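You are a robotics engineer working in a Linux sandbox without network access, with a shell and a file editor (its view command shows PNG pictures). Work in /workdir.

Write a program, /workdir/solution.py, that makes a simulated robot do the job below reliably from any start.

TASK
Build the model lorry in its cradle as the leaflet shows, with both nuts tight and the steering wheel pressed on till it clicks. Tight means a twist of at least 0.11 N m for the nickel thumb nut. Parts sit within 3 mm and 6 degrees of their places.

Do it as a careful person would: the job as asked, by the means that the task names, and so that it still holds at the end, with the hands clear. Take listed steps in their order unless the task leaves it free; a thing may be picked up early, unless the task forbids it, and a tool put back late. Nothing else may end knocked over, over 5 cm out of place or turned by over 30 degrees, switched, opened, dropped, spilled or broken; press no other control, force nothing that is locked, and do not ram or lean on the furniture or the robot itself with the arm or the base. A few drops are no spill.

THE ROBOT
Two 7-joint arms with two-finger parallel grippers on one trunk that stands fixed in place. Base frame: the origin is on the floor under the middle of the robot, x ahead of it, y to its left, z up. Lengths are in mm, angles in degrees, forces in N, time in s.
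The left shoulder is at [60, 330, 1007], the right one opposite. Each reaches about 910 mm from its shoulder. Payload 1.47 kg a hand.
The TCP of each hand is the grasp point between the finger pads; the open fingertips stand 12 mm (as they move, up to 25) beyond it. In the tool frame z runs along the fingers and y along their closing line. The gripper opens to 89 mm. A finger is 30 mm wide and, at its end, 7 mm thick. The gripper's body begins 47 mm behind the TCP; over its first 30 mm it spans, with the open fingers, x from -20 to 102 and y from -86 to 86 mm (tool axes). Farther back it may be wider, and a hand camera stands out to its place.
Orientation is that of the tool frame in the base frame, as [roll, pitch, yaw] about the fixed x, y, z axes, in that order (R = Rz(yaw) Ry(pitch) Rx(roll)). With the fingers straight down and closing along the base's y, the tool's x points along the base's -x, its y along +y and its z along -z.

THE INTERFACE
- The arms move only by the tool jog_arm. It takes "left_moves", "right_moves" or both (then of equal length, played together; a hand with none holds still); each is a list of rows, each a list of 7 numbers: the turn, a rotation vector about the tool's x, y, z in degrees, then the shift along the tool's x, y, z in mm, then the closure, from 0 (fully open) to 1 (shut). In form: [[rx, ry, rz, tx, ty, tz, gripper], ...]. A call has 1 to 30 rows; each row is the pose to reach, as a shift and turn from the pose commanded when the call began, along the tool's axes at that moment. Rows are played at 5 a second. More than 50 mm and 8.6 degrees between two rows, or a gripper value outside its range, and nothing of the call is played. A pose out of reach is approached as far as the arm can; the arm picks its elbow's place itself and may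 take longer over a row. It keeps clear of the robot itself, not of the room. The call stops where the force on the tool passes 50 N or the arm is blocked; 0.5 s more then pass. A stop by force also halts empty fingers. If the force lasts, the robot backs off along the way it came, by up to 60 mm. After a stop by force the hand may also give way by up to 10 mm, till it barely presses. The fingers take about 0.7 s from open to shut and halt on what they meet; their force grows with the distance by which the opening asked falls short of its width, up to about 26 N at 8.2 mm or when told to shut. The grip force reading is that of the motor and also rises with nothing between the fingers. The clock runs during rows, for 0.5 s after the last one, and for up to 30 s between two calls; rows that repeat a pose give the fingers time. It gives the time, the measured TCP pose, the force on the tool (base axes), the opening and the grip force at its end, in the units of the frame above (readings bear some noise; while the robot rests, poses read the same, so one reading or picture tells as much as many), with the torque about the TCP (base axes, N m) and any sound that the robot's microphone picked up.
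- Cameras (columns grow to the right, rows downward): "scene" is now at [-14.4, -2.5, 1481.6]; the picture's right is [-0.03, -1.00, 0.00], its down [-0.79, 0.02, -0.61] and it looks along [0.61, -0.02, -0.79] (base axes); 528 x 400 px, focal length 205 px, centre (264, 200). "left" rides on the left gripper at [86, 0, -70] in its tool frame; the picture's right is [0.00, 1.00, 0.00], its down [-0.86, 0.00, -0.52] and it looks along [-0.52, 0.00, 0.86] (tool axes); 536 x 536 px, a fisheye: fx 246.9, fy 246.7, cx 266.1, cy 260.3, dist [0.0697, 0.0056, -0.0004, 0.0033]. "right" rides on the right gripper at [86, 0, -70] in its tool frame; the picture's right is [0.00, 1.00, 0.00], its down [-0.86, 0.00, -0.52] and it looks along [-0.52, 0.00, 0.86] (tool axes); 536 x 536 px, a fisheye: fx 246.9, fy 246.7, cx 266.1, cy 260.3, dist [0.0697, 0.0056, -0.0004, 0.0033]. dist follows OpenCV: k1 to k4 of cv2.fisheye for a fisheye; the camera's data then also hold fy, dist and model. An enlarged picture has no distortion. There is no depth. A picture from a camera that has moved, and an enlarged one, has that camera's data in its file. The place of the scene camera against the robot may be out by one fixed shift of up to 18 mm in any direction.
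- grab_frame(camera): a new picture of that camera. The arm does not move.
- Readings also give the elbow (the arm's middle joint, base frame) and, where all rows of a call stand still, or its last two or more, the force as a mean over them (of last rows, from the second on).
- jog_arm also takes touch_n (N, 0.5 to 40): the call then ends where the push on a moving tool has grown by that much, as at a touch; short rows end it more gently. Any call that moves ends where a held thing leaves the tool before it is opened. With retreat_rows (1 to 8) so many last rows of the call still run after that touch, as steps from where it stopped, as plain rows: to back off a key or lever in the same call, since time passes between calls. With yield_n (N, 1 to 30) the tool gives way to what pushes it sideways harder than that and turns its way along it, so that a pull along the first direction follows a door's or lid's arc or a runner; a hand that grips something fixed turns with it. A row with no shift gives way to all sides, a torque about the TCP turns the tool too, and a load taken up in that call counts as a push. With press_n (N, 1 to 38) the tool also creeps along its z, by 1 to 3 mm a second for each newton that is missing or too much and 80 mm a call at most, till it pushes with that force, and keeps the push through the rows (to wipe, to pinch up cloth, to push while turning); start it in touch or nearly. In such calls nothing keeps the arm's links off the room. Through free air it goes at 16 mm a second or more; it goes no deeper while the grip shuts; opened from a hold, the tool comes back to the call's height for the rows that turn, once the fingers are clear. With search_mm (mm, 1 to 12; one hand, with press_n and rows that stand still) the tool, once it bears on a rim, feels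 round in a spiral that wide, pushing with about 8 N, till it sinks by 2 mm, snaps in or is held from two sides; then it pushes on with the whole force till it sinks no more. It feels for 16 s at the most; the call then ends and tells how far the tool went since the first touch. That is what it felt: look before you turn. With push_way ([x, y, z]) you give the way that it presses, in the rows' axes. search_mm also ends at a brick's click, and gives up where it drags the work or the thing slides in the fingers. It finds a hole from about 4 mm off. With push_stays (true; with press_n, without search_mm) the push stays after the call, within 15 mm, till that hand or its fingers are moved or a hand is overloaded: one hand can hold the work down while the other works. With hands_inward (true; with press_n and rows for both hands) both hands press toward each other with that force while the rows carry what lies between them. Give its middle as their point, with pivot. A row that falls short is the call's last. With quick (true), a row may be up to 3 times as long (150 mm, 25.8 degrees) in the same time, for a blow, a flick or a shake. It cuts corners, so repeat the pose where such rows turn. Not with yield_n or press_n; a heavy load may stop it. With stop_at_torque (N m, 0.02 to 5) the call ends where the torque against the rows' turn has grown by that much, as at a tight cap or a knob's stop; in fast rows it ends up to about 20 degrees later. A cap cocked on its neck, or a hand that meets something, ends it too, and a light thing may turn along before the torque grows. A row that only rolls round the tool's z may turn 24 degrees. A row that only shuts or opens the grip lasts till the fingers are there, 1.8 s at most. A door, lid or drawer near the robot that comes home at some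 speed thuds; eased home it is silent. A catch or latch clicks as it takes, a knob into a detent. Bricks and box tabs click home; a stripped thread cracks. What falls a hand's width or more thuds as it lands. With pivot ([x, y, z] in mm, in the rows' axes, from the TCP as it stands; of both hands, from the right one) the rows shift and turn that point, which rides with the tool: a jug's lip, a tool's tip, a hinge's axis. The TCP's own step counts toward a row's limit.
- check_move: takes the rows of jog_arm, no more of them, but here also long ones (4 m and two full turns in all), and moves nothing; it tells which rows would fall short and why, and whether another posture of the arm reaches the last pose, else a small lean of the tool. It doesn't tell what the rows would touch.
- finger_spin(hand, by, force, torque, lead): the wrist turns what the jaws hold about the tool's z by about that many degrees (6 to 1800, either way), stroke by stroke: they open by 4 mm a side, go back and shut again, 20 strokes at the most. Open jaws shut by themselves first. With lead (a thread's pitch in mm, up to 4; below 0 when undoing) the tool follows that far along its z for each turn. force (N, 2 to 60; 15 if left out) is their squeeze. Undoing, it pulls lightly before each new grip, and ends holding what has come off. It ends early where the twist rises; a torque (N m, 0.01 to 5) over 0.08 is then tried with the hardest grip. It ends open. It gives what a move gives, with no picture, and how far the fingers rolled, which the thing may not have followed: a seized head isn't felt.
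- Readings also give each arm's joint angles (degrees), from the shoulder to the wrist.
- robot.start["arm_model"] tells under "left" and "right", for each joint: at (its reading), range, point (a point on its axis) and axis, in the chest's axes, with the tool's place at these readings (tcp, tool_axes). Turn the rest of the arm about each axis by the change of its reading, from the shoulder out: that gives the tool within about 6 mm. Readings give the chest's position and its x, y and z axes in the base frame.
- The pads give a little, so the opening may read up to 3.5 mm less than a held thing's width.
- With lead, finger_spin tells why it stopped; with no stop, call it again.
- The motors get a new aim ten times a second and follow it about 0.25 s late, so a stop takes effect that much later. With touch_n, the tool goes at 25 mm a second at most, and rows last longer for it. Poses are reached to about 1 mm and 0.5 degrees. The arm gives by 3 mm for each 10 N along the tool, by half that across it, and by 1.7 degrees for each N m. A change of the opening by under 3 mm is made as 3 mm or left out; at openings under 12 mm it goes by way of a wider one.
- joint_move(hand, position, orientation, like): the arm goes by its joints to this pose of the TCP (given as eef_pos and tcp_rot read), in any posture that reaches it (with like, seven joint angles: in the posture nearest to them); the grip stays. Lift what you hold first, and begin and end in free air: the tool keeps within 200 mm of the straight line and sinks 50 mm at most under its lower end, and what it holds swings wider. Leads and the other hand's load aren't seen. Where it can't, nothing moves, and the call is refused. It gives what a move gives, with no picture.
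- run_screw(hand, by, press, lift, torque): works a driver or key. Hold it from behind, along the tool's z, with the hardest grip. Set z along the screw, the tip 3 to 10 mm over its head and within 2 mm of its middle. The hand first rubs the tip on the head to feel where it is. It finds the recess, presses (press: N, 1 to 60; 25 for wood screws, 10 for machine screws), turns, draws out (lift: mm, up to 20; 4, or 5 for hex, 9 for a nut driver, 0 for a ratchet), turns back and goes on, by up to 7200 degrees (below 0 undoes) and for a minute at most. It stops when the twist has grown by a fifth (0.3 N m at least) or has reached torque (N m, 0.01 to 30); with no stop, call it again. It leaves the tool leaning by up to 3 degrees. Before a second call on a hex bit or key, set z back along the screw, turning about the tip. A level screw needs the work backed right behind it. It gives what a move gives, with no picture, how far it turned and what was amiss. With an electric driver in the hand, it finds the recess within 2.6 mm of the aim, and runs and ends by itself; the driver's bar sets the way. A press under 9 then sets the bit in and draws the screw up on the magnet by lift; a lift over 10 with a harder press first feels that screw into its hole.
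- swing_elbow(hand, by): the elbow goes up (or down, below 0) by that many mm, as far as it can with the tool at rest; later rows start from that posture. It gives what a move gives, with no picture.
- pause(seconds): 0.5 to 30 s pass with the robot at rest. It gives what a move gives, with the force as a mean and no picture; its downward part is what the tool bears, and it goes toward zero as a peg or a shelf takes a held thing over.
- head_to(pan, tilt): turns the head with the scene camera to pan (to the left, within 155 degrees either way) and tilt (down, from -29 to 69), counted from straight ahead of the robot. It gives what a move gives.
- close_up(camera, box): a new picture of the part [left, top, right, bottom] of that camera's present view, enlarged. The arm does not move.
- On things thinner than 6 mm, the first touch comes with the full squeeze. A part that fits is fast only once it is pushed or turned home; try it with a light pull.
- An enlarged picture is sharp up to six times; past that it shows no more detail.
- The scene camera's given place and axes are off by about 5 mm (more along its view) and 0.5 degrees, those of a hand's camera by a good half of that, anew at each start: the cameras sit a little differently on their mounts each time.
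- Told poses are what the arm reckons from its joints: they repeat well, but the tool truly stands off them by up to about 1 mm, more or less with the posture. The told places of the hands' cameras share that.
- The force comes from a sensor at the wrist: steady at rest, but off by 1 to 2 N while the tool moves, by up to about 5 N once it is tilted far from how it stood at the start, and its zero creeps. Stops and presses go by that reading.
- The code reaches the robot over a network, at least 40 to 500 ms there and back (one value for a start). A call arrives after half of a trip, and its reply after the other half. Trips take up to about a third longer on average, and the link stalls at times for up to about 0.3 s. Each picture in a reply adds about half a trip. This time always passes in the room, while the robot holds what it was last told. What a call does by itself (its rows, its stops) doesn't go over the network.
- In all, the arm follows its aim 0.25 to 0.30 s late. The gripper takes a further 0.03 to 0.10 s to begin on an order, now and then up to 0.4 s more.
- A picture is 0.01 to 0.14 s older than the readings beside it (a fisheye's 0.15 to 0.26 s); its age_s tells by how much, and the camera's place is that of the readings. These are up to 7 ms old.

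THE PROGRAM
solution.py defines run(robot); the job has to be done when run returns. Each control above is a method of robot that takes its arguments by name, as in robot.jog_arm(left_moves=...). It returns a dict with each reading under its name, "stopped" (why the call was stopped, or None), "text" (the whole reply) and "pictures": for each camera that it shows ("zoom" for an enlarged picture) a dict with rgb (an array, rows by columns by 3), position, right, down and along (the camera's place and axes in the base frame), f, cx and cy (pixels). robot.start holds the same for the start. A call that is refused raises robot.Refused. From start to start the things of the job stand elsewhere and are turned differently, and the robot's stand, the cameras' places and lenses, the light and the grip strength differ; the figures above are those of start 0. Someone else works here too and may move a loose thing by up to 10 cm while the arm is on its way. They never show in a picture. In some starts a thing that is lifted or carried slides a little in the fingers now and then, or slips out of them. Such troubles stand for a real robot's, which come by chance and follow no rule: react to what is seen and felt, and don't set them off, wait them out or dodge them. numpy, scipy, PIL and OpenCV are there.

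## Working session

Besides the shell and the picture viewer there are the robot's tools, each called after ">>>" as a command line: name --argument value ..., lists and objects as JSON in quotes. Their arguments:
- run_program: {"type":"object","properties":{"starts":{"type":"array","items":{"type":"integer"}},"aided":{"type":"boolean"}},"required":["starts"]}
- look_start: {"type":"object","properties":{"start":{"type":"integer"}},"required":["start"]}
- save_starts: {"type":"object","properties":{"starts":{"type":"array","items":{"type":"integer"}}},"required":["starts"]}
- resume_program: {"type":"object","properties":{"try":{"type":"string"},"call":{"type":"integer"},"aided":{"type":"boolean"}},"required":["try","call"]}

Start 0 reads:
t: 0.0
left_eef_pos: [443.9, 132.8, 1036.0]
left_tcp_rot: [180.0, 0.1, -180.0]
left_force: [0.0, 0.0, 0.0]
left_ft_torque: [0.0, 0.0, 0.0]
left_gripper_width: 88.8
left_gripper_force: 0.1
left_joint angles: [47.3, -9.7, -18.5, 115.5, -3.3, 73.7, -150.0]
left_elbow: [72.1, 341.9, 1304.0]
right_eef_pos: [426.8, -320.9, 1063.5]
right_tcp_rot: [180.0, 0.0, -180.0]
right_force: [0.0, 0.0, 0.0]
right_ft_torque: [0.0, 0.0, 0.0]
right_gripper_width: 88.8
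right_gripper_force: 0.0
right_joint angles: [67.4, -38.0, -48.0, 121.0, -27.3, 87.0, -152.2]
right_elbow: [37.2, -486.0, 1259.0]
chest position: [-0.0, 0.0, 1007.1]
chest axes: [[1.0, 0.0, 0.0], [0.0, 1.0, 0.0], [0.0, 0.0, 1.0]]
head pan, tilt: [-1.6, 52.6]
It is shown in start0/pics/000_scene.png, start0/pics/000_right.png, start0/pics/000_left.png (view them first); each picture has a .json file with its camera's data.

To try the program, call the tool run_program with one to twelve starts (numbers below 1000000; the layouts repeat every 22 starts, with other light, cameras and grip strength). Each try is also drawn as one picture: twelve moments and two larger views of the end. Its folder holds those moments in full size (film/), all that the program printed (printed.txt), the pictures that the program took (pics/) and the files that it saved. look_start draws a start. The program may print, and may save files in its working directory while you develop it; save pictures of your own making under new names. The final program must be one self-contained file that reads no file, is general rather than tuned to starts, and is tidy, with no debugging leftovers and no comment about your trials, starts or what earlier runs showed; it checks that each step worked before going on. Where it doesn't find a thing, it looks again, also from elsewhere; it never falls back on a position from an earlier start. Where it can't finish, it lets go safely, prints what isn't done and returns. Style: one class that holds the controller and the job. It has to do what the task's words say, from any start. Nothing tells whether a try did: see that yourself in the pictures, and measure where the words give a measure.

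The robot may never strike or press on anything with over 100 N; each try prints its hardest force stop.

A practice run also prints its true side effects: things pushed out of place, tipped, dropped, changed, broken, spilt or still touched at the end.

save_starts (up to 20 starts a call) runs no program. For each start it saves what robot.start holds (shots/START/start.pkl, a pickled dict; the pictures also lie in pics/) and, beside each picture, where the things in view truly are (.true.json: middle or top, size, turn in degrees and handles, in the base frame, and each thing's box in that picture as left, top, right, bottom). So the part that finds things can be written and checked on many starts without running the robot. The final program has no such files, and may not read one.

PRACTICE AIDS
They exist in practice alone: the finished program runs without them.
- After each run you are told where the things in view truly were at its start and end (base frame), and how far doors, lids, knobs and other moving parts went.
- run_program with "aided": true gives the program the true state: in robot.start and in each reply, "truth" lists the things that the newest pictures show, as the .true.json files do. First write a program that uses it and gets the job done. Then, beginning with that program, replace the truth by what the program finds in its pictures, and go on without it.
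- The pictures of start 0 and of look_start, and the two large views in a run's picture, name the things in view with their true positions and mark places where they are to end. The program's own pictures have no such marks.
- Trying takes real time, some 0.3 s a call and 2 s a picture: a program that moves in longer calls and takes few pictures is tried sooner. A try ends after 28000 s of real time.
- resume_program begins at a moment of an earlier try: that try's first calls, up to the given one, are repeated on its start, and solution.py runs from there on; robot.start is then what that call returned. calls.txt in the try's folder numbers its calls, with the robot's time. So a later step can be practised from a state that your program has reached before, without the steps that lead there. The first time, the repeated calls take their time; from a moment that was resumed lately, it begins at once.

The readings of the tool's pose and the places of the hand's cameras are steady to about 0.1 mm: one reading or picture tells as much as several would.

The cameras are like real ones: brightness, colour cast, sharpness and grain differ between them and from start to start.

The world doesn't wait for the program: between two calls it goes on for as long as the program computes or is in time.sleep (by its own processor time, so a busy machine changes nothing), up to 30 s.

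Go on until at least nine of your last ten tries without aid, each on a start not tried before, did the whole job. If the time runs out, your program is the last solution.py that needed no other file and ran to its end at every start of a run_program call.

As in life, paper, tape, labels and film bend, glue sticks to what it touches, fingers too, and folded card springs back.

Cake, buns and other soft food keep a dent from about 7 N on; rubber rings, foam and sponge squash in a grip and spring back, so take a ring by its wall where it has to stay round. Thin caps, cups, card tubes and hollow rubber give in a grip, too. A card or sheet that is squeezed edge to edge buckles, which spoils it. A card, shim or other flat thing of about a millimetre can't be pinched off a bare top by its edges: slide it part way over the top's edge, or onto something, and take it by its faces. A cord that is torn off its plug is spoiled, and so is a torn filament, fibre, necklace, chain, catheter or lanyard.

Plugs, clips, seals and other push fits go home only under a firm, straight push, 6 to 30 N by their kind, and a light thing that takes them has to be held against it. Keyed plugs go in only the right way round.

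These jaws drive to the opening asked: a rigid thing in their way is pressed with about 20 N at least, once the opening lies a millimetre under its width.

```bash
cd /workdir; ls -laR . | head -50; cat start0/pics/*.json; nproc; free -g
```

```text
.:
total 16
drwxr-xr-x  4 agent agent 4096 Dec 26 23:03 .
drwxr-xr-x 22 root  root  4096 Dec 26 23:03 ..
drwxr-xr-x  2 agent agent 4096 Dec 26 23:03 pics
drwxr-xr-x  3 agent agent 4096 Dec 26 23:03 start0

./pics:
total 8
drwxr-xr-x 2 agent agent 4096 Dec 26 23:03 .
drwxr-xr-x 4 agent agent 4096 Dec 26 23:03 ..

./start0:
total 12
drwxr-xr-x 3 agent agent 4096 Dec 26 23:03 .
drwxr-xr-x 4 agent agent 4096 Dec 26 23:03 ..
drwxr-xr-x 2 agent agent 4096 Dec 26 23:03 pics

./start0/pics:
total 1172
drwxr-xr-x 2 agent agent   4096 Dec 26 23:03 .
drwxr-xr-x 3 agent agent   4096 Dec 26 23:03 ..
-rw-r--r-- 1 agent agent    269 Jan  1  1970 000_left.json
-rw-r--r-- 1 agent agent 447181 Jan  1  1970 000_left.png
-rw-r--r-- 1 agent agent    269 Jan  1  1970 000_right.json
-rw-r--r-- 1 agent agent 437363 Jan  1  1970 000_right.png
-rw-r--r-- 1 agent agent    195 Jan  1  1970 000_scene.json
-rw-r--r-- 1 agent agent 289030 Jan  1  1970 000_scene.png
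{"position": [356.3, 132.2, 1106.5], "right": [-0.0004, 1.0, 0.0022], "down": [0.8556, -0.0008, 0.5177], "along": [0.5177, 0.002, -0.8556], "f": 246.9, "cx": 266.1, "cy": 260.3, "fy": 246.7, "dist": [0.0697, 0.0056, -0.0004, 0.0033], "model": "fisheye", "age_s": 0.198}{"position": [340.1, -321.0, 1133.6], "right": [-0.001, 1.0, 0.0014], "down": [0.8558, 0.0001, 0.5173], "along": [0.5173, 0.0018, -0.8558], "f": 246.9, "cx": 266.1, "cy": 260.3, "fy": 246.7, "dist": [0.0697, 0.0056, -0.0004, 0.0033], "model": "fisheye", "age_s": 0.177}{"position": [-14.4, -2.5, 1481.6], "right": [-0.0281, -0.9996, 0.0], "down": [-0.7941, 0.0223, -0.6073], "along": [0.6071, -0.017, -0.7944], "f": 204.8, "cx": 264.0, "cy": 200.0, "age_s": 0.032}2
               total        used        free      shared  buff/cache   available
Mem:               3           0           3           0           0           3
Swap:              0           0           0
```

View /workdir/start0/pics/000_scene.png

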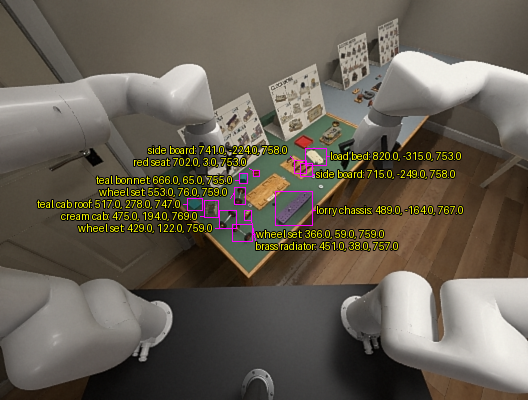

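View /workdir/start0/pics/000_right.png

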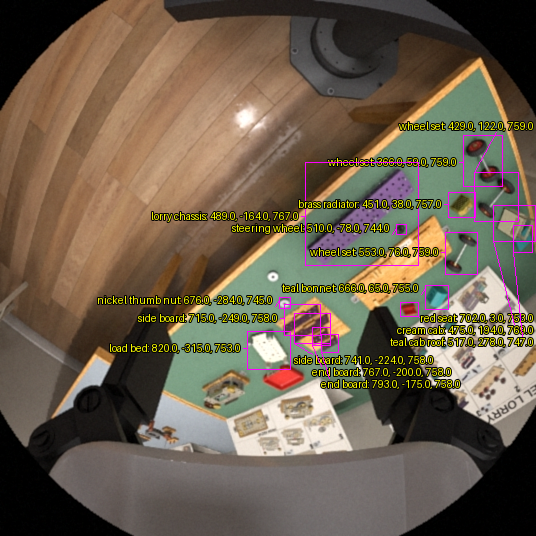

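View /workdir/start0/pics/000_left.png

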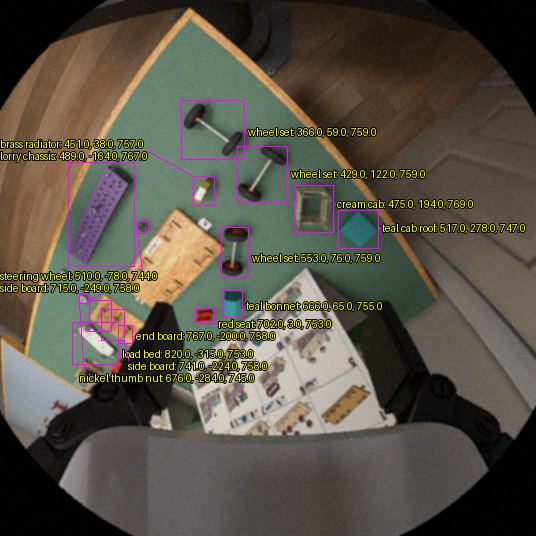

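>>> save_starts --starts '[0,1,2,3,4,5,6,7,8,9,10,11,12,13,14,15,16,17,18,19]'

```text
shots/0: start.pkl, pics/000_scene.true.json, pics/000_right.true.json, pics/000_left.true.json
shots/1: start.pkl, pics/000_scene.true.json, pics/000_right.true.json, pics/000_left.true.json
shots/2: start.pkl, pics/000_scene.true.json, pics/000_right.true.json, pics/000_left.true.json
shots/3: start.pkl, pics/000_scene.true.json, pics/000_right.true.json, pics/000_left.true.json
shots/4: start.pkl, pics/000_scene.true.json, pics/000_right.true.json, pics/000_left.true.json
shots/5: start.pkl, pics/000_scene.true.json, pics/000_right.true.json, pics/000_left.true.json
shots/6: start.pkl, pics/000_scene.true.json, pics/000_right.true.json, pics/000_left.true.json
shots/7: start.pkl, pics/000_scene.true.json, pics/000_right.true.json, pics/000_left.true.json
shots/8: start.pkl, pics/000_scene.true.json, pics/000_right.true.json, pics/000_left.true.json
shots/9: start.pkl, pics/000_scene.true.json, pics/000_right.true.json, pics/000_left.true.json
shots/10: start.pkl, pics/000_scene.true.json, pics/000_right.true.json, pics/000_left.true.json
shots/11: start.pkl, pics/000_scene.true.json, pics/000_right.true.json, pics/000_left.true.json
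shots/12: start.pkl, pics/000_scene.true.json, pics/000_right.true.json, pics/000_left.true.json
shots/13: start.pkl, pics/000_scene.true.json, pics/000_right.true.json, pics/000_left.true.json
shots/14: start.pkl, pics/000_scene.true.json, pics/000_right.true.json, pics/000_left.true.json
shots/15: start.pkl, pics/000_scene.true.json, pics/000_right.true.json, pics/000_left.true.json
shots/16: start.pkl, pics/000_scene.true.json, pics/000_right.true.json, pics/000_left.true.json
shots/17: start.pkl, pics/000_scene.true.json, pics/000_right.true.json, pics/000_left.true.json
shots/18: start.pkl, pics/000_scene.true.json, pics/000_right.true.json, pics/000_left.true.json
shots/19: start.pkl, pics/000_scene.true.json, pics/000_right.true.json, pics/000_left.true.json
```

>>> save_starts --starts '[20,21]'

```text
shots/20: start.pkl, pics/000_scene.true.json, pics/000_right.true.json, pics/000_left.true.json
shots/21: start.pkl, pics/000_scene.true.json, pics/000_right.true.json, pics/000_left.true.json
```

```bash
cd /workdir; ls -la shots/0 shots/0/pics; cat shots/0/pics/000_left.true.json; echo; python3 -c "
import pickle
d=pickle.load(open('shots/0/start.pkl','rb'))
for k,v in d.items():
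    if k=='pictures':
        for c,p in v.items(): print(c,{a:(b if a!='rgb' else b.shape) for a,b in p.items()})
    else: print(k,':',v)
"; python3 --version; python3 -c "import cv2,scipy,numpy;print(cv2.__version__,scipy.__version__,numpy.__version__)"; pip list 2>/dev/null
```

```text
shots/0:
total 2320
drwxr-xr-x  3 agent agent    4096 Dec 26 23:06 .
drwxr-xr-x 24 agent agent    4096 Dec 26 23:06 ..
drwxr-xr-x  2 agent agent    4096 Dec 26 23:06 pics
-rw-r--r--  1 agent agent 2362270 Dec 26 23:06 start.pkl

shots/0/pics:
total 1184
drwxr-xr-x 2 agent agent   4096 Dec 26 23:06 .
drwxr-xr-x 3 agent agent   4096 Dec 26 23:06 ..
-rw-r--r-- 1 agent agent    269 Jan  1  1970 000_left.json
-rw-r--r-- 1 agent agent 450880 Jan  1  1970 000_left.png
-rw-r--r-- 1 agent agent   2707 Jan  1  1970 000_left.true.json
-rw-r--r-- 1 agent agent    269 Jan  1  1970 000_right.json
-rw-r--r-- 1 agent agent 434697 Jan  1  1970 000_right.png
-rw-r--r-- 1 agent agent   2741 Jan  1  1970 000_right.true.json
-rw-r--r-- 1 agent agent    195 Jan  1  1970 000_scene.json
-rw-r--r-- 1 agent agent 285781 Jan  1  1970 000_scene.png
-rw-r--r-- 1 agent agent   2625 Jan  1  1970 000_scene.true.json
{"time_s": 0.0, "things": [{"name": "wheel set", "centre": [429.0, 122.0, 759.0], "size": [38.0, 74.0, 38.0], "yaw": 57.0, "tilt": 0, "foot_top_z": [740.0, 778.0], "box": [237, 146, 287, 202]}, {"name": "wheel set", "centre": [366.0, 59.0, 759.0], "size": [38.0, 74.0, 38.0], "yaw": 141.0, "tilt": 0, "foot_top_z": [740.0, 778.0], "box": [181, 100, 244, 159]}, {"name": "wheel set", "centre": [553.0, 76.0, 759.0], "size": [38.0, 74.0, 38.0], "yaw": -100.0, "tilt": 0, "foot_top_z": [740.0, 778.0], "box": [221, 227, 248, 277]}, {"name": "lorry chassis", "centre": [489.0, -164.0, 767.0], "size": [202.0, 44.0,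 54.0], "yaw": -44.0, "tilt": 0, "foot_top_z": [740.0, 794.0], "box": [68, 162, 134, 266]}, {"name": "brass radiator", "centre": [451.0, 38.0, 757.0], "size": [10.0, 36.0, 35.0], "yaw": -124.0, "tilt": 0, "foot_top_z": [740.0, 775.0], "box": [193, 176, 214, 205]}, {"name": "teal bonnet", "centre": [666.0, 65.0, 755.0], "size": [38.0, 32.0, 31.0], "yaw": 174.0, "tilt": 0, "foot_top_z": [740.0, 771.0], "box": [223, 290, 242, 317]}, {"name": "red seat", "centre": [702.0, 3.0, 753.0], "size": [12.0, 32.0, 27.0], "yaw": 9.0, "tilt": 0, "foot_top_z": [740.0, 767.0], "box": [195, 308, 214, 323]}, {"name": "cream cab", "centre": [475.0, 194.0, 769.0], "size": [40.0, 48.0, 58.0], "yaw": -91.0, "tilt": 0, "foot_top_z": [740.0, 798.0], "box": [294, 185, 333, 232]}, {"name": "teal cab roof", "centre": [517.0, 278.0, 747.0], "size": [44.0, 52.0, 14.0], "yaw": 141.0, "tilt": 0, "foot_top_z": [740.0, 754.0], "box": [338, 210, 378, 248]}, {"name": "load bed", "centre": [820.0, -315.0, 753.0], "size": [110.0, 58.0, 26.0], "yaw": -156.0, "tilt": 0, "foot_top_z": [740.0, 766.0], "box": [72, 322, 118, 364]}, {"name": "side board", "centre": [715.0, -249.0, 758.0], "size": [94.0, 2.0, 28.0], "yaw": -46.0, "tilt": 0, "foot_top_z": [744.0, 772.0], "box": [89, 300, 111, 331]}, {"name": "side board", "centre": [741.0, -224.0, 758.0], "size": [94.0, 2.0, 28.0], "yaw": -46.0, "tilt": 0, "foot_top_z": [744.0, 772.0], "box": [101, 309, 124, 340]}, {"name": "end board", "centre": [767.0, -200.0, 758.0], "size": [42.0, 2.0, 28.0], "yaw": -46.0, "tilt": 0, "foot_top_z": [744.0, 772.0], "box": [118, 325, 132, 343]}, {"name": "end board", "centre": [793.0, -175.0, 758.0], "size": [42.0, 2.0, 28.0], "yaw": -46.0, "tilt": 0, "foot_top_z": [744.0, 772.0]}, {"name": "steering wheel", "centre": [510.0, -78.0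, 744.0], "size": [19.0, 19.0, 9.0], "yaw": -94.0, "tilt": 0, "foot_top_z": [740.0, 749.0], "box": [137, 221, 148, 233]}, {"name": "nickel thumb nut", "centre": [676.0, -284.0, 745.0], "size": [20.0, 20.0, 10.0], "yaw": -112.0, "tilt": 0, "foot_top_z": [740.0, 750.0], "box": [79, 294, 89, 303]}]}
stopped : None
text : t: 0.0
left_eef_pos: [443.9, 132.8, 1036.0]
left_tcp_rot: [180.0, 0.1, -180.0]
left_force: [0.0, 0.0, 0.0]
left_ft_torque: [0.0, 0.0, 0.0]
left_gripper_width: 88.8
left_gripper_force: 0.1
left_joint angles: [47.3, -9.7, -18.5, 115.5, -3.3, 73.7, -150.0]
left_elbow: [72.1, 341.9, 1304.0]
right_eef_pos: [426.8, -320.9, 1063.5]
right_tcp_rot: [180.0, 0.0, -180.0]
right_force: [0.0, 0.0, 0.0]
right_ft_torque: [0.0, 0.0, 0.0]
right_gripper_width: 88.8
right_gripper_force: 0.0
right_joint angles: [67.4, -38.0, -48.0, 121.0, -27.3, 87.0, -152.2]
right_elbow: [37.2, -486.0, 1259.0]
chest position: [-0.0, 0.0, 1007.1]
chest axes: [[1.0, 0.0, 0.0], [0.0, 1.0, 0.0], [0.0, 0.0, 1.0]]
head pan, tilt: [-1.6, 52.6]
t : 0.0
left_eef_pos : [443.9, 132.8, 1036.0]
left_tcp_rot : [180.0, 0.1, -180.0]
left_force : [0.0, 0.0, 0.0]
left_ft_torque : [0.0, 0.0, 0.0]
left_gripper_width : 88.8
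left_gripper_force : 0.1
left_joint angles : [47.3, -9.7, -18.5, 115.5, -3.3, 73.7, -150.0]
left_elbow : [72.1, 341.9, 1304.0]
right_eef_pos : [426.8, -320.9, 1063.5]
right_tcp_rot : [180.0, 0.0, -180.0]
right_force : [0.0, 0.0, 0.0]
right_ft_torque : [0.0, 0.0, 0.0]
right_gripper_width : 88.8
right_gripper_force : 0.0
right_joint angles : [67.4, -38.0, -48.0, 121.0, -27.3, 87.0, -152.2]
right_elbow : [37.2, -486.0, 1259.0]
chest position : [-0.0, 0.0, 1007.1]
chest axes : [[1.0, 0.0, 0.0], [0.0, 1.0, 0.0], [0.0, 0.0, 1.0]]
head pan, tilt : [-1.6, 52.6]
scene {'position': array([ -14.4,   -2.5, 1481.6]), 'right': array([-0.0281, -0.9996,  0.    ]), 'down': array([-0.7941,  0.0223, -0.6073]), 'along': array([ 0.6071, -0.017 , -0.7944]), 'f': 204.8, 'cx': 264.0, 'cy': 200.0, 'age_s': 0.032, 'rgb': (400, 528, 3)}
right {'position': array([ 340.1, -321. , 1133.6]), 'right': array([-0.001 ,  1.    ,  0.0014]), 'down': array([8.558e-01, 1.000e-04, 5.173e-01]), 'along': array([ 0.5173,  0.0018, -0.8558]), 'f': 246.9, 'cx': 266.1, 'cy': 260.3, 'fy': 246.7, 'dist': array([ 0.0697,  0.0056, -0.0004,  0.0033]), 'model': 'fisheye', 'age_s': 0.177, 'rgb': (536, 536, 3)}
left {'position': array([ 356.3,  132.2, 1106.5]), 'right': array([-4.0e-04,  1.0e+00,  2.2e-03]), 'down': array([ 8.556e-01, -8.000e-04,  5.177e-01]), 'along': array([ 0.5177,  0.002 , -0.8556]), 'f': 246.9, 'cx': 266.1, 'cy': 260.3, 'fy': 246.7, 'dist': array([ 0.0697,  0.0056, -0.0004,  0.0033]), 'model': 'fisheye', 'age_s': 0.198, 'rgb': (536, 536, 3)}
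arm_model : {'left': {'at': [47.25, -9.74, -18.46, 115.53, -3.26, 73.68, -150.05], 'range': [[-175.0, 175.0], [-116.0, 118.0], [-175.0, 175.0], [-3.0, 181.0], [-175.0, 175.0], [-95.0, 178.0], [-175.0, 175.0]], 'point': [[60.0, 330.0, 0.0], [60.0, 330.0, 0.0], [26.3, 366.4, 288.8], [71.9, 341.7, 297.2], [377.7, 170.5, 275.6], [377.7, 170.5, 275.6], [443.7, 132.6, 178.7]], 'axis': [[0.0, 0.0, -1.0], [0.7344, 0.6788, 0.0], [0.1149, -0.1243, -0.9856], [0.4847, 0.873, -0.0536], [-0.8319, 0.4791, 0.28], [0.4993, 0.8664, 0.001], [-0.0014, -0.0004, 1.0]], 'slides': [False, False, False, False, False, False, False], 'tcp': [443.9, 132.7, 28.9], 'tool_axes': [[-1.0, 0.0, -0.0014], [0.0, 1.0, 0.0004], [0.0014, 0.0004, -1.0]]}, 'right': {'at': [67.43, -38.04, -47.96, 121.03, -27.32, 86.99, -152.19], 'range': [[-175.0, 175.0], [-116.0, 118.0], [-175.0, 175.0], [-3.0, 181.0], [-175.0, 175.0], [-95.0, 178.0], [-175.0, 175.0]], 'point': [[60.0, -330.0, 0.0], [60.0, -330.0, 0.0], [-9.3, -496.7, 230.8], [37.3, -486.1, 252.4], [359.5, -356.1, 303.3], [359.5, -356.1, 303.3], [426.8, -320.7, 206.3]], 'axis': [[0.0, 0.0, 1.0], [-0.9234, 0.3839, 0.0], [-0.2365, -0.569, 0.7876], [-0.3939, 0.7972, 0.4576], [0.8831, 0.4663, -0.0523], [-0.467, 0.8843, -0.0008], [0.0005, -0.0007, -1.0]], 'slides': [False, False, False, False, False, False, False], 'tcp': [426.9, -320.8, 56.5], 'tool_axes': [[-1.0, -0.0006, -0.0005], [-0.0006, 1.0, -0.0007], [0.0005, -0.0007, -1.0]]}}
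Python 3.13.15
4.12.0 1.16.1 2.3.5
```

```bash
cd /workdir; python3 -c "
import json,glob,pickle
for s in range(22):
    th={}
    for c in ['scene','left','right']:
        for t in json.load(open(f'shots/{s}/pics/000_{c}.true.json'))['things']:
            th[(t['name'],tuple(t.get('centre',t.get('top',[]))))]=t
    d=pickle.load(open(f'shots/{s}/start.pkl','rb'))
    print('==',s,d['left_eef_pos'],d['right_eef_pos'],d['head pan, tilt'],d['chest position'])
    if s<4:
      for k,t in sorted(th.items()): print('  ',{a:b for a,b in t.items() if a!='box'})
    else: print(sorted(set(k[0] for k in th)))
"
python3 -c "
from PIL import Image
W=Image.new('RGB',(528*4,400*3))
for s in range(12):
    W.paste(Image.open(f'/workdir/shots/{s}/pics/000_scene.png'),(528*(s%4),400*(s//4)))
W.save('/workdir/m1.png')
W=Image.new('RGB',(528*4,400*3))
for s in range(12,22):
    W.paste(Image.open(f'/workdir/shots/{s}/pics/000_scene.png'),(528*(s%4),400*((s-12)//4)))
W.save('/workdir/m2.png')
"
```

```text
== 0 [443.9, 132.8, 1036.0] [426.8, -320.9, 1063.5] [-1.6, 52.6] [-0.0, 0.0, 1007.1]
   {'name': 'brass radiator', 'centre': [451.0, 38.0, 757.0], 'size': [10.0, 36.0, 35.0], 'yaw': -124.0, 'tilt': 0, 'foot_top_z': [740.0, 775.0]}
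   {'name': 'cream cab', 'centre': [475.0, 194.0, 769.0], 'size': [40.0, 48.0, 58.0], 'yaw': -91.0, 'tilt': 0, 'foot_top_z': [740.0, 798.0]}
   {'name': 'end board', 'centre': [767.0, -200.0, 758.0], 'size': [42.0, 2.0, 28.0], 'yaw': -46.0, 'tilt': 0, 'foot_top_z': [744.0, 772.0]}
   {'name': 'end board', 'centre': [793.0, -175.0, 758.0], 'size': [42.0, 2.0, 28.0], 'yaw': -46.0, 'tilt': 0, 'foot_top_z': [744.0, 772.0]}
   {'name': 'load bed', 'centre': [820.0, -315.0, 753.0], 'size': [110.0, 58.0, 26.0], 'yaw': -156.0, 'tilt': 0, 'foot_top_z': [740.0, 766.0]}
   {'name': 'lorry chassis', 'centre': [489.0, -164.0, 767.0], 'size': [202.0, 44.0, 54.0], 'yaw': -44.0, 'tilt': 0, 'foot_top_z': [740.0, 794.0]}
   {'name': 'nickel thumb nut', 'centre': [676.0, -284.0, 745.0], 'size': [20.0, 20.0, 10.0], 'yaw': -112.0, 'tilt': 0, 'foot_top_z': [740.0, 750.0]}
   {'name': 'red seat', 'centre': [702.0, 3.0, 753.0], 'size': [12.0, 32.0, 27.0], 'yaw': 9.0, 'tilt': 0, 'foot_top_z': [740.0, 767.0]}
   {'name': 'side board', 'centre': [715.0, -249.0, 758.0], 'size': [94.0, 2.0, 28.0], 'yaw': -46.0, 'tilt': 0, 'foot_top_z': [744.0, 772.0]}
   {'name': 'side board', 'centre': [741.0, -224.0, 758.0], 'size': [94.0, 2.0, 28.0], 'yaw': -46.0, 'tilt': 0, 'foot_top_z': [744.0, 772.0]}
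   {'name': 'steering wheel', 'centre': [510.0, -78.0, 744.0], 'size': [19.0, 19.0, 9.0], 'yaw': -94.0, 'tilt': 0, 'foot_top_z': [740.0, 749.0]}
   {'name': 'teal bonnet', 'centre': [666.0, 65.0, 755.0], 'size': [38.0, 32.0, 31.0], 'yaw': 174.0, 'tilt': 0, 'foot_top_z': [740.0, 771.0]}
   {'name': 'teal cab roof', 'centre': [517.0, 278.0, 747.0], 'size': [44.0, 52.0, 14.0], 'yaw': 141.0, 'tilt': 0, 'foot_top_z': [740.0, 754.0]}
   {'name': 'wheel set', 'centre': [366.0, 59.0, 759.0], 'size': [38.0, 74.0, 38.0], 'yaw': 141.0, 'tilt': 0, 'foot_top_z': [740.0, 778.0]}
   {'name': 'wheel set', 'centre': [429.0, 122.0, 759.0], 'size': [38.0, 74.0, 38.0], 'yaw': 57.0, 'tilt': 0, 'foot_top_z': [740.0, 778.0]}
   {'name': 'wheel set', 'centre': [553.0, 76.0, 759.0], 'size': [38.0, 74.0, 38.0], 'yaw': -100.0, 'tilt': 0, 'foot_top_z': [740.0, 778.0]}
== 1 [421.5, 191.0, 1079.1] [477.8, -108.6, 1015.0] [1.4, 55.0] [0.1, -0.1, 1007.1]
   {'name': 'brass radiator', 'centre': [417.0, 144.0, 757.0], 'size': [10.0, 36.0, 35.0], 'yaw': -136.0, 'tilt': 0, 'foot_top_z': [740.0, 775.0]}
   {'name': 'cream cab', 'centre': [454.0, 309.0, 769.0], 'size': [40.0, 48.0, 58.0], 'yaw': 21.0, 'tilt': 0, 'foot_top_z': [740.0, 798.0]}
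   {'name': 'end board', 'centre': [794.0, -75.0, 758.0], 'size': [42.0, 2.0, 28.0], 'yaw': -41.0, 'tilt': 0, 'foot_top_z': [744.0, 772.0]}
   {'name': 'end board', 'centre': [818.0, -48.0, 758.0], 'size': [42.0, 2.0, 28.0], 'yaw': -41.0, 'tilt': 0, 'foot_top_z': [744.0, 772.0]}
   {'name': 'load bed', 'centre': [668.0, -194.0, 753.0], 'size': [110.0, 58.0, 26.0], 'yaw': 12.0, 'tilt': 0, 'foot_top_z': [740.0, 766.0]}
   {'name': 'lorry chassis', 'centre': [562.0, -24.0, 767.0], 'size': [202.0, 44.0, 54.0], 'yaw': -50.0, 'tilt': 0, 'foot_top_z': [740.0, 794.0]}
   {'name': 'nickel thumb nut', 'centre': [526.0, 232.0, 745.0], 'size': [20.0, 20.0, 10.0], 'yaw': -142.0, 'tilt': 0, 'foot_top_z': [740.0, 750.0]}
   {'name': 'red seat', 'centre': [408.0, 219.0, 753.0], 'size': [12.0, 32.0, 27.0], 'yaw': 164.0, 'tilt': 0, 'foot_top_z': [740.0, 767.0]}
   {'name': 'side board', 'centre': [747.0, -129.0, 758.0], 'size': [94.0, 2.0, 28.0], 'yaw': -41.0, 'tilt': 0, 'foot_top_z': [744.0, 772.0]}
   {'name': 'side board', 'centre': [771.0, -102.0, 758.0], 'size': [94.0, 2.0, 28.0], 'yaw': -41.0, 'tilt': 0, 'foot_top_z': [744.0, 772.0]}
   {'name': 'steering wheel', 'centre': [443.0, 190.0, 744.0], 'size': [19.0, 19.0, 9.0], 'yaw': -53.0, 'tilt': 0, 'foot_top_z': [740.0, 749.0]}
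   {'name': 'teal bonnet', 'centre': [560.0, 374.0, 755.0], 'size': [38.0, 32.0, 31.0], 'yaw': -154.0, 'tilt': 0, 'foot_top_z': [740.0, 771.0]}
   {'name': 'teal cab roof', 'centre': [611.0, 248.0, 747.0], 'size': [44.0, 52.0, 14.0], 'yaw': -80.0, 'tilt': 0, 'foot_top_z': [740.0, 754.0]}
   {'name': 'wheel set', 'centre': [319.0, 221.0, 759.0], 'size': [38.0, 74.0, 38.0], 'yaw': -47.0, 'tilt': 0, 'foot_top_z': [740.0, 778.0]}
   {'name': 'wheel set', 'centre': [335.0, 139.0, 759.0], 'size': [38.0, 74.0, 38.0], 'yaw': -34.0, 'tilt': 0, 'foot_top_z': [740.0, 778.0]}
   {'name': 'wheel set', 'centre': [405.0, 61.0, 759.0], 'size': [38.0, 74.0, 38.0], 'yaw': -55.0, 'tilt': 0, 'foot_top_z': [740.0, 778.0]}
== 2 [462.7, -5.9, 985.9] [292.8, -411.6, 985.4] [-40.2, 57.3] [-0.1, 0.1, 1007.0]
   {'name': 'brass radiator', 'centre': [347.0, -138.0, 757.0], 'size': [10.0, 36.0, 35.0], 'yaw': 110.0, 'tilt': 0, 'foot_top_z': [740.0, 775.0]}
   {'name': 'cream cab', 'centre': [523.0, -91.0, 769.0], 'size': [40.0, 48.0, 58.0], 'yaw': -20.0, 'tilt': 0, 'foot_top_z': [740.0, 798.0]}
   {'name': 'end board', 'centre': [519.0, -572.0, 758.0], 'size': [42.0, 2.0, 28.0], 'yaw': -93.0, 'tilt': 0, 'foot_top_z': [744.0, 772.0]}
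   {'name': 'end board', 'centre': [555.0, -574.0, 758.0], 'size': [42.0, 2.0, 28.0], 'yaw': -93.0, 'tilt': 0, 'foot_top_z': [744.0, 772.0]}
   {'name': 'load bed', 'centre': [328.0, -656.0, 753.0], 'size': [110.0, 58.0, 26.0], 'yaw': 19.0, 'tilt': 0, 'foot_top_z': [740.0, 766.0]}
   {'name': 'lorry chassis', 'centre': [292.0, -315.0, 767.0], 'size': [202.0, 44.0, 54.0], 'yaw': -123.0, 'tilt': 0, 'foot_top_z': [740.0, 794.0]}
   {'name': 'nickel thumb nut', 'centre': [299.0, -441.0, 745.0], 'size': [20.0, 20.0, 10.0], 'yaw': 120.0, 'tilt': 0, 'foot_top_z': [740.0, 750.0]}
   {'name': 'red seat', 'centre': [720.0, -87.0, 753.0], 'size': [12.0, 32.0, 27.0], 'yaw': -109.0, 'tilt': 0, 'foot_top_z': [740.0, 767.0]}
   {'name': 'side board', 'centre': [447.0, -569.0, 758.0], 'size': [94.0, 2.0, 28.0], 'yaw': -93.0, 'tilt': 0, 'foot_top_z': [744.0, 772.0]}
   {'name': 'side board', 'centre': [483.0, -571.0, 758.0], 'size': [94.0, 2.0, 28.0], 'yaw': -93.0, 'tilt': 0, 'foot_top_z': [744.0, 772.0]}
   {'name': 'steering wheel', 'centre': [362.0, -72.0, 744.0], 'size': [19.0, 19.0, 9.0], 'yaw': 131.0, 'tilt': 0, 'foot_top_z': [740.0, 749.0]}
   {'name': 'teal bonnet', 'centre': [405.0, -148.0, 755.0], 'size': [38.0, 32.0, 31.0], 'yaw': 70.0, 'tilt': 0, 'foot_top_z': [740.0, 771.0]}
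   {'name': 'teal cab roof', 'centre': [453.0, -59.0, 747.0], 'size': [44.0, 52.0, 14.0], 'yaw': 8.0, 'tilt': 0, 'foot_top_z': [740.0, 754.0]}
   {'name': 'wheel set', 'centre': [294.0, -47.0, 759.0], 'size': [38.0, 74.0, 38.0], 'yaw': 19.0, 'tilt': 0, 'foot_top_z': [740.0, 778.0]}
   {'name': 'wheel set', 'centre': [381.0, 11.0, 759.0], 'size': [38.0, 74.0, 38.0], 'yaw': 98.0, 'tilt': 0, 'foot_top_z': [740.0, 778.0]}
   {'name': 'wheel set', 'centre': [542.0, -229.0, 759.0], 'size': [38.0, 74.0, 38.0], 'yaw': -173.0, 'tilt': 0, 'foot_top_z': [740.0, 778.0]}
== 3 [462.2, -23.0, 1068.0] [398.8, -501.4, 1043.0] [-38.9, 53.7] [0.0, -0.0, 1007.0]
   {'name': 'brass radiator', 'centre': [635.0, -195.0, 757.0], 'size': [10.0, 36.0, 35.0], 'yaw': -57.0, 'tilt': 0, 'foot_top_z': [740.0, 775.0]}
   {'name': 'cream cab', 'centre': [700.0, -121.0, 769.0], 'size': [40.0, 48.0, 58.0], 'yaw': 29.0, 'tilt': 0, 'foot_top_z': [740.0, 798.0]}
   {'name': 'end board', 'centre': [560.0, -640.0, 758.0], 'size': [42.0, 2.0, 28.0], 'yaw': -85.0, 'tilt': 0, 'foot_top_z': [744.0, 772.0]}
   {'name': 'end board', 'centre': [595.0, -637.0, 758.0], 'size': [42.0, 2.0, 28.0], 'yaw': -85.0, 'tilt': 0, 'foot_top_z': [744.0, 772.0]}
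   {'name': 'load bed', 'centre': [394.0, -647.0, 753.0], 'size': [110.0, 58.0, 26.0], 'yaw': -60.0, 'tilt': 0, 'foot_top_z': [740.0, 766.0]}
   {'name': 'lorry chassis', 'centre': [388.0, -400.0, 767.0], 'size': [202.0, 44.0, 54.0], 'yaw': -80.0, 'tilt': 0, 'foot_top_z': [740.0, 794.0]}
   {'name': 'nickel thumb nut', 'centre': [457.0, -316.0, 745.0], 'size': [20.0, 20.0, 10.0], 'yaw': -17.0, 'tilt': 0, 'foot_top_z': [740.0, 750.0]}
   {'name': 'red seat', 'centre': [641.0, -97.0, 753.0], 'size': [12.0, 32.0, 27.0], 'yaw': -169.0, 'tilt': 0, 'foot_top_z': [740.0, 767.0]}
   {'name': 'side board', 'centre': [488.0, -646.0, 758.0], 'size': [94.0, 2.0, 28.0], 'yaw': -85.0, 'tilt': 0, 'foot_top_z': [744.0, 772.0]}
   {'name': 'side board', 'centre': [524.0, -643.0, 758.0], 'size': [94.0, 2.0, 28.0], 'yaw': -85.0, 'tilt': 0, 'foot_top_z': [744.0, 772.0]}
   {'name': 'steering wheel', 'centre': [502.0, -78.0, 744.0], 'size': [19.0, 19.0, 9.0], 'yaw': 3.0, 'tilt': 0, 'foot_top_z': [740.0, 749.0]}
   {'name': 'teal bonnet', 'centre': [546.0, -153.0, 755.0], 'size': [38.0, 32.0, 31.0], 'yaw': -109.0, 'tilt': 0, 'foot_top_z': [740.0, 771.0]}
   {'name': 'teal cab roof', 'centre': [564.0, -51.0, 747.0], 'size': [44.0, 52.0, 14.0], 'yaw': -64.0, 'tilt': 0, 'foot_top_z': [740.0, 754.0]}
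   {'name': 'wheel set', 'centre': [365.0, -68.0, 759.0], 'size': [38.0, 74.0, 38.0], 'yaw': -89.0, 'tilt': 0, 'foot_top_z': [740.0, 778.0]}
   {'name': 'wheel set', 'centre': [373.0, -219.0, 759.0], 'size': [38.0, 74.0, 38.0], 'yaw': -80.0, 'tilt': 0, 'foot_top_z': [740.0, 778.0]}
   {'name': 'wheel set', 'centre': [418.0, -138.0, 759.0], 'size': [38.0, 74.0, 38.0], 'yaw': -113.0, 'tilt': 0, 'foot_top_z': [740.0, 778.0]}
== 4 [455.6, -82.3, 986.0] [441.9, -493.6, 1036.4] [-39.0, 51.2] [-0.0, 0.0, 1007.0]
['brass radiator', 'cream cab', 'end board', 'load bed', 'lorry chassis', 'nickel thumb nut', 'red seat', 'side board', 'steering wheel', 'teal bonnet', 'teal cab roof', 'wheel set']
== 5 [462.7, -12.7, 1048.0] [376.5, -518.2, 1065.4] [-28.5, 56.7] [-0.0, 0.0, 1007.1]
['brass radiator', 'cream cab', 'end board', 'load bed', 'lorry chassis', 'nickel thumb nut', 'red seat', 'side board', 'steering wheel', 'teal bonnet', 'teal cab roof', 'wheel set']
== 6 [441.7, 139.9, 1002.1] [436.9, -150.2, 1003.4] [-6.2, 50.7] [-0.1, 0.0, 1007.0]
['brass radiator', 'cream cab', 'end board', 'load bed', 'lorry chassis', 'nickel thumb nut', 'red seat', 'side board', 'steering wheel', 'teal bonnet', 'teal cab roof', 'wheel set']
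== 7 [416.8, 202.5, 1070.2] [447.7, -116.6, 993.0] [3.1, 54.4] [0.0, -0.0, 1007.1]
['brass radiator', 'cream cab', 'end board', 'load bed', 'lorry chassis', 'nickel thumb nut', 'red seat', 'side board', 'steering wheel', 'teal bonnet', 'teal cab roof', 'wheel set']
== 8 [427.8, 177.0, 1029.0] [486.2, -220.1, 982.7] [-1.5, 56.2] [-0.1, -0.2, 1007.0]
['brass radiator', 'cream cab', 'end board', 'load bed', 'lorry chassis', 'nickel thumb nut', 'red seat', 'side board', 'steering wheel', 'teal bonnet', 'teal cab roof', 'wheel set']
== 9 [461.7, -38.3, 995.1] [363.9, -522.6, 1088.0] [-31.6, 54.6] [-0.0, 0.1, 1007.1]
['brass radiator', 'cream cab', 'end board', 'load bed', 'lorry chassis', 'nickel thumb nut', 'red seat', 'side board', 'steering wheel', 'teal bonnet', 'teal cab roof', 'wheel set']
== 10 [459.7, -59.0, 1012.1] [331.6, -485.3, 1057.6] [-34.1, 57.5] [-0.0, 0.1, 1007.0]
['brass radiator', 'cream cab', 'end board', 'load bed', 'lorry chassis', 'nickel thumb nut', 'red seat', 'side board', 'steering wheel', 'teal bonnet', 'teal cab roof', 'wheel set']
== 11 [456.8, -75.3, 1046.5] [411.7, -505.7, 1087.1] [-30.4, 52.0] [0.1, -0.0, 1007.0]
['brass radiator', 'cream cab', 'end board', 'load bed', 'lorry chassis', 'nickel thumb nut', 'red seat', 'side board', 'steering wheel', 'teal bonnet', 'teal cab roof', 'wheel set']
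== 12 [432.5, 164.2, 1049.8] [490.6, -249.8, 994.1] [8.5, 53.6] [-0.2, 0.1, 1007.0]
['brass radiator', 'cream cab', 'end board', 'load bed', 'lorry chassis', 'nickel thumb nut', 'red seat', 'side board', 'steering wheel', 'teal bonnet', 'teal cab roof', 'wheel set']
== 13 [462.0, -27.9, 1045.4] [373.9, -519.9, 1084.2] [-30.5, 54.9] [-0.1, -0.2, 1006.8]
['brass radiator', 'cream cab', 'end board', 'load bed', 'lorry chassis', 'nickel thumb nut', 'red seat', 'side board', 'steering wheel', 'teal bonnet', 'teal cab roof', 'wheel set']
== 14 [386.3, -66.6, 1061.8] [459.7, -479.1, 1016.3] [-35.1, 51.4] [-0.1, -0.2, 1007.1]
['brass radiator', 'cream cab', 'end board', 'load bed', 'lorry chassis', 'nickel thumb nut', 'red seat', 'side board', 'steering wheel', 'teal bonnet', 'teal cab roof', 'wheel set']
== 15 [454.4, 88.5, 1022.1] [409.2, -216.6, 1067.1] [-5.0, 59.0] [-0.0, 0.1, 1007.0]
['brass radiator', 'cream cab', 'end board', 'load bed', 'lorry chassis', 'nickel thumb nut', 'red seat', 'side board', 'steering wheel', 'teal bonnet', 'teal cab roof', 'wheel set']
== 16 [435.9, 154.9, 1049.7] [455.9, -188.7, 1069.6] [8.6, 53.4] [-0.1, 0.1, 1006.9]
['brass radiator', 'cream cab', 'end board', 'load bed', 'lorry chassis', 'nickel thumb nut', 'red seat', 'side board', 'steering wheel', 'teal bonnet', 'teal cab roof', 'wheel set']
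== 17 [443.4, 132.5, 1013.7] [407.1, -219.2, 1077.1] [-0.4, 54.6] [0.0, 0.1, 1007.0]
['brass radiator', 'cream cab', 'end board', 'load bed', 'lorry chassis', 'nickel thumb nut', 'red seat', 'side board', 'steering wheel', 'teal bonnet', 'teal cab roof', 'wheel set']
== 18 [458.3, -62.7, 980.7] [393.3, -444.4, 1059.2] [-35.5, 58.0] [-0.1, -0.2, 1007.2]
['brass radiator', 'cream cab', 'end board', 'load bed', 'lorry chassis', 'nickel thumb nut', 'red seat', 'side board', 'steering wheel', 'teal bonnet', 'teal cab roof', 'wheel set']
== 19 [410.9, 212.7, 1087.5] [443.5, -211.0, 1019.0] [0.4, 56.2] [0.1, 0.1, 1007.1]
['brass radiator', 'cream cab', 'end board', 'load bed', 'lorry chassis', 'nickel thumb nut', 'red seat', 'side board', 'steering wheel', 'teal bonnet', 'teal cab roof', 'wheel set']
== 20 [431.6, 167.8, 1054.5] [442.2, -137.0, 1014.1] [-4.6, 55.1] [-0.2, 0.1, 1007.1]
['brass radiator', 'cream cab', 'end board', 'load bed', 'lorry chassis', 'nickel thumb nut', 'red seat', 'side board', 'steering wheel', 'teal bonnet', 'teal cab roof', 'wheel set']
== 21 [453.6, 281.3, 1016.0] [430.4, -171.1, 999.1] [7.5, 55.2] [0.0, -0.1, 1007.0]
['brass radiator', 'cream cab', 'end board', 'load bed', 'lorry chassis', 'nickel thumb nut', 'red seat', 'side board', 'steering wheel', 'teal bonnet', 'teal cab roof', 'wheel set']
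```

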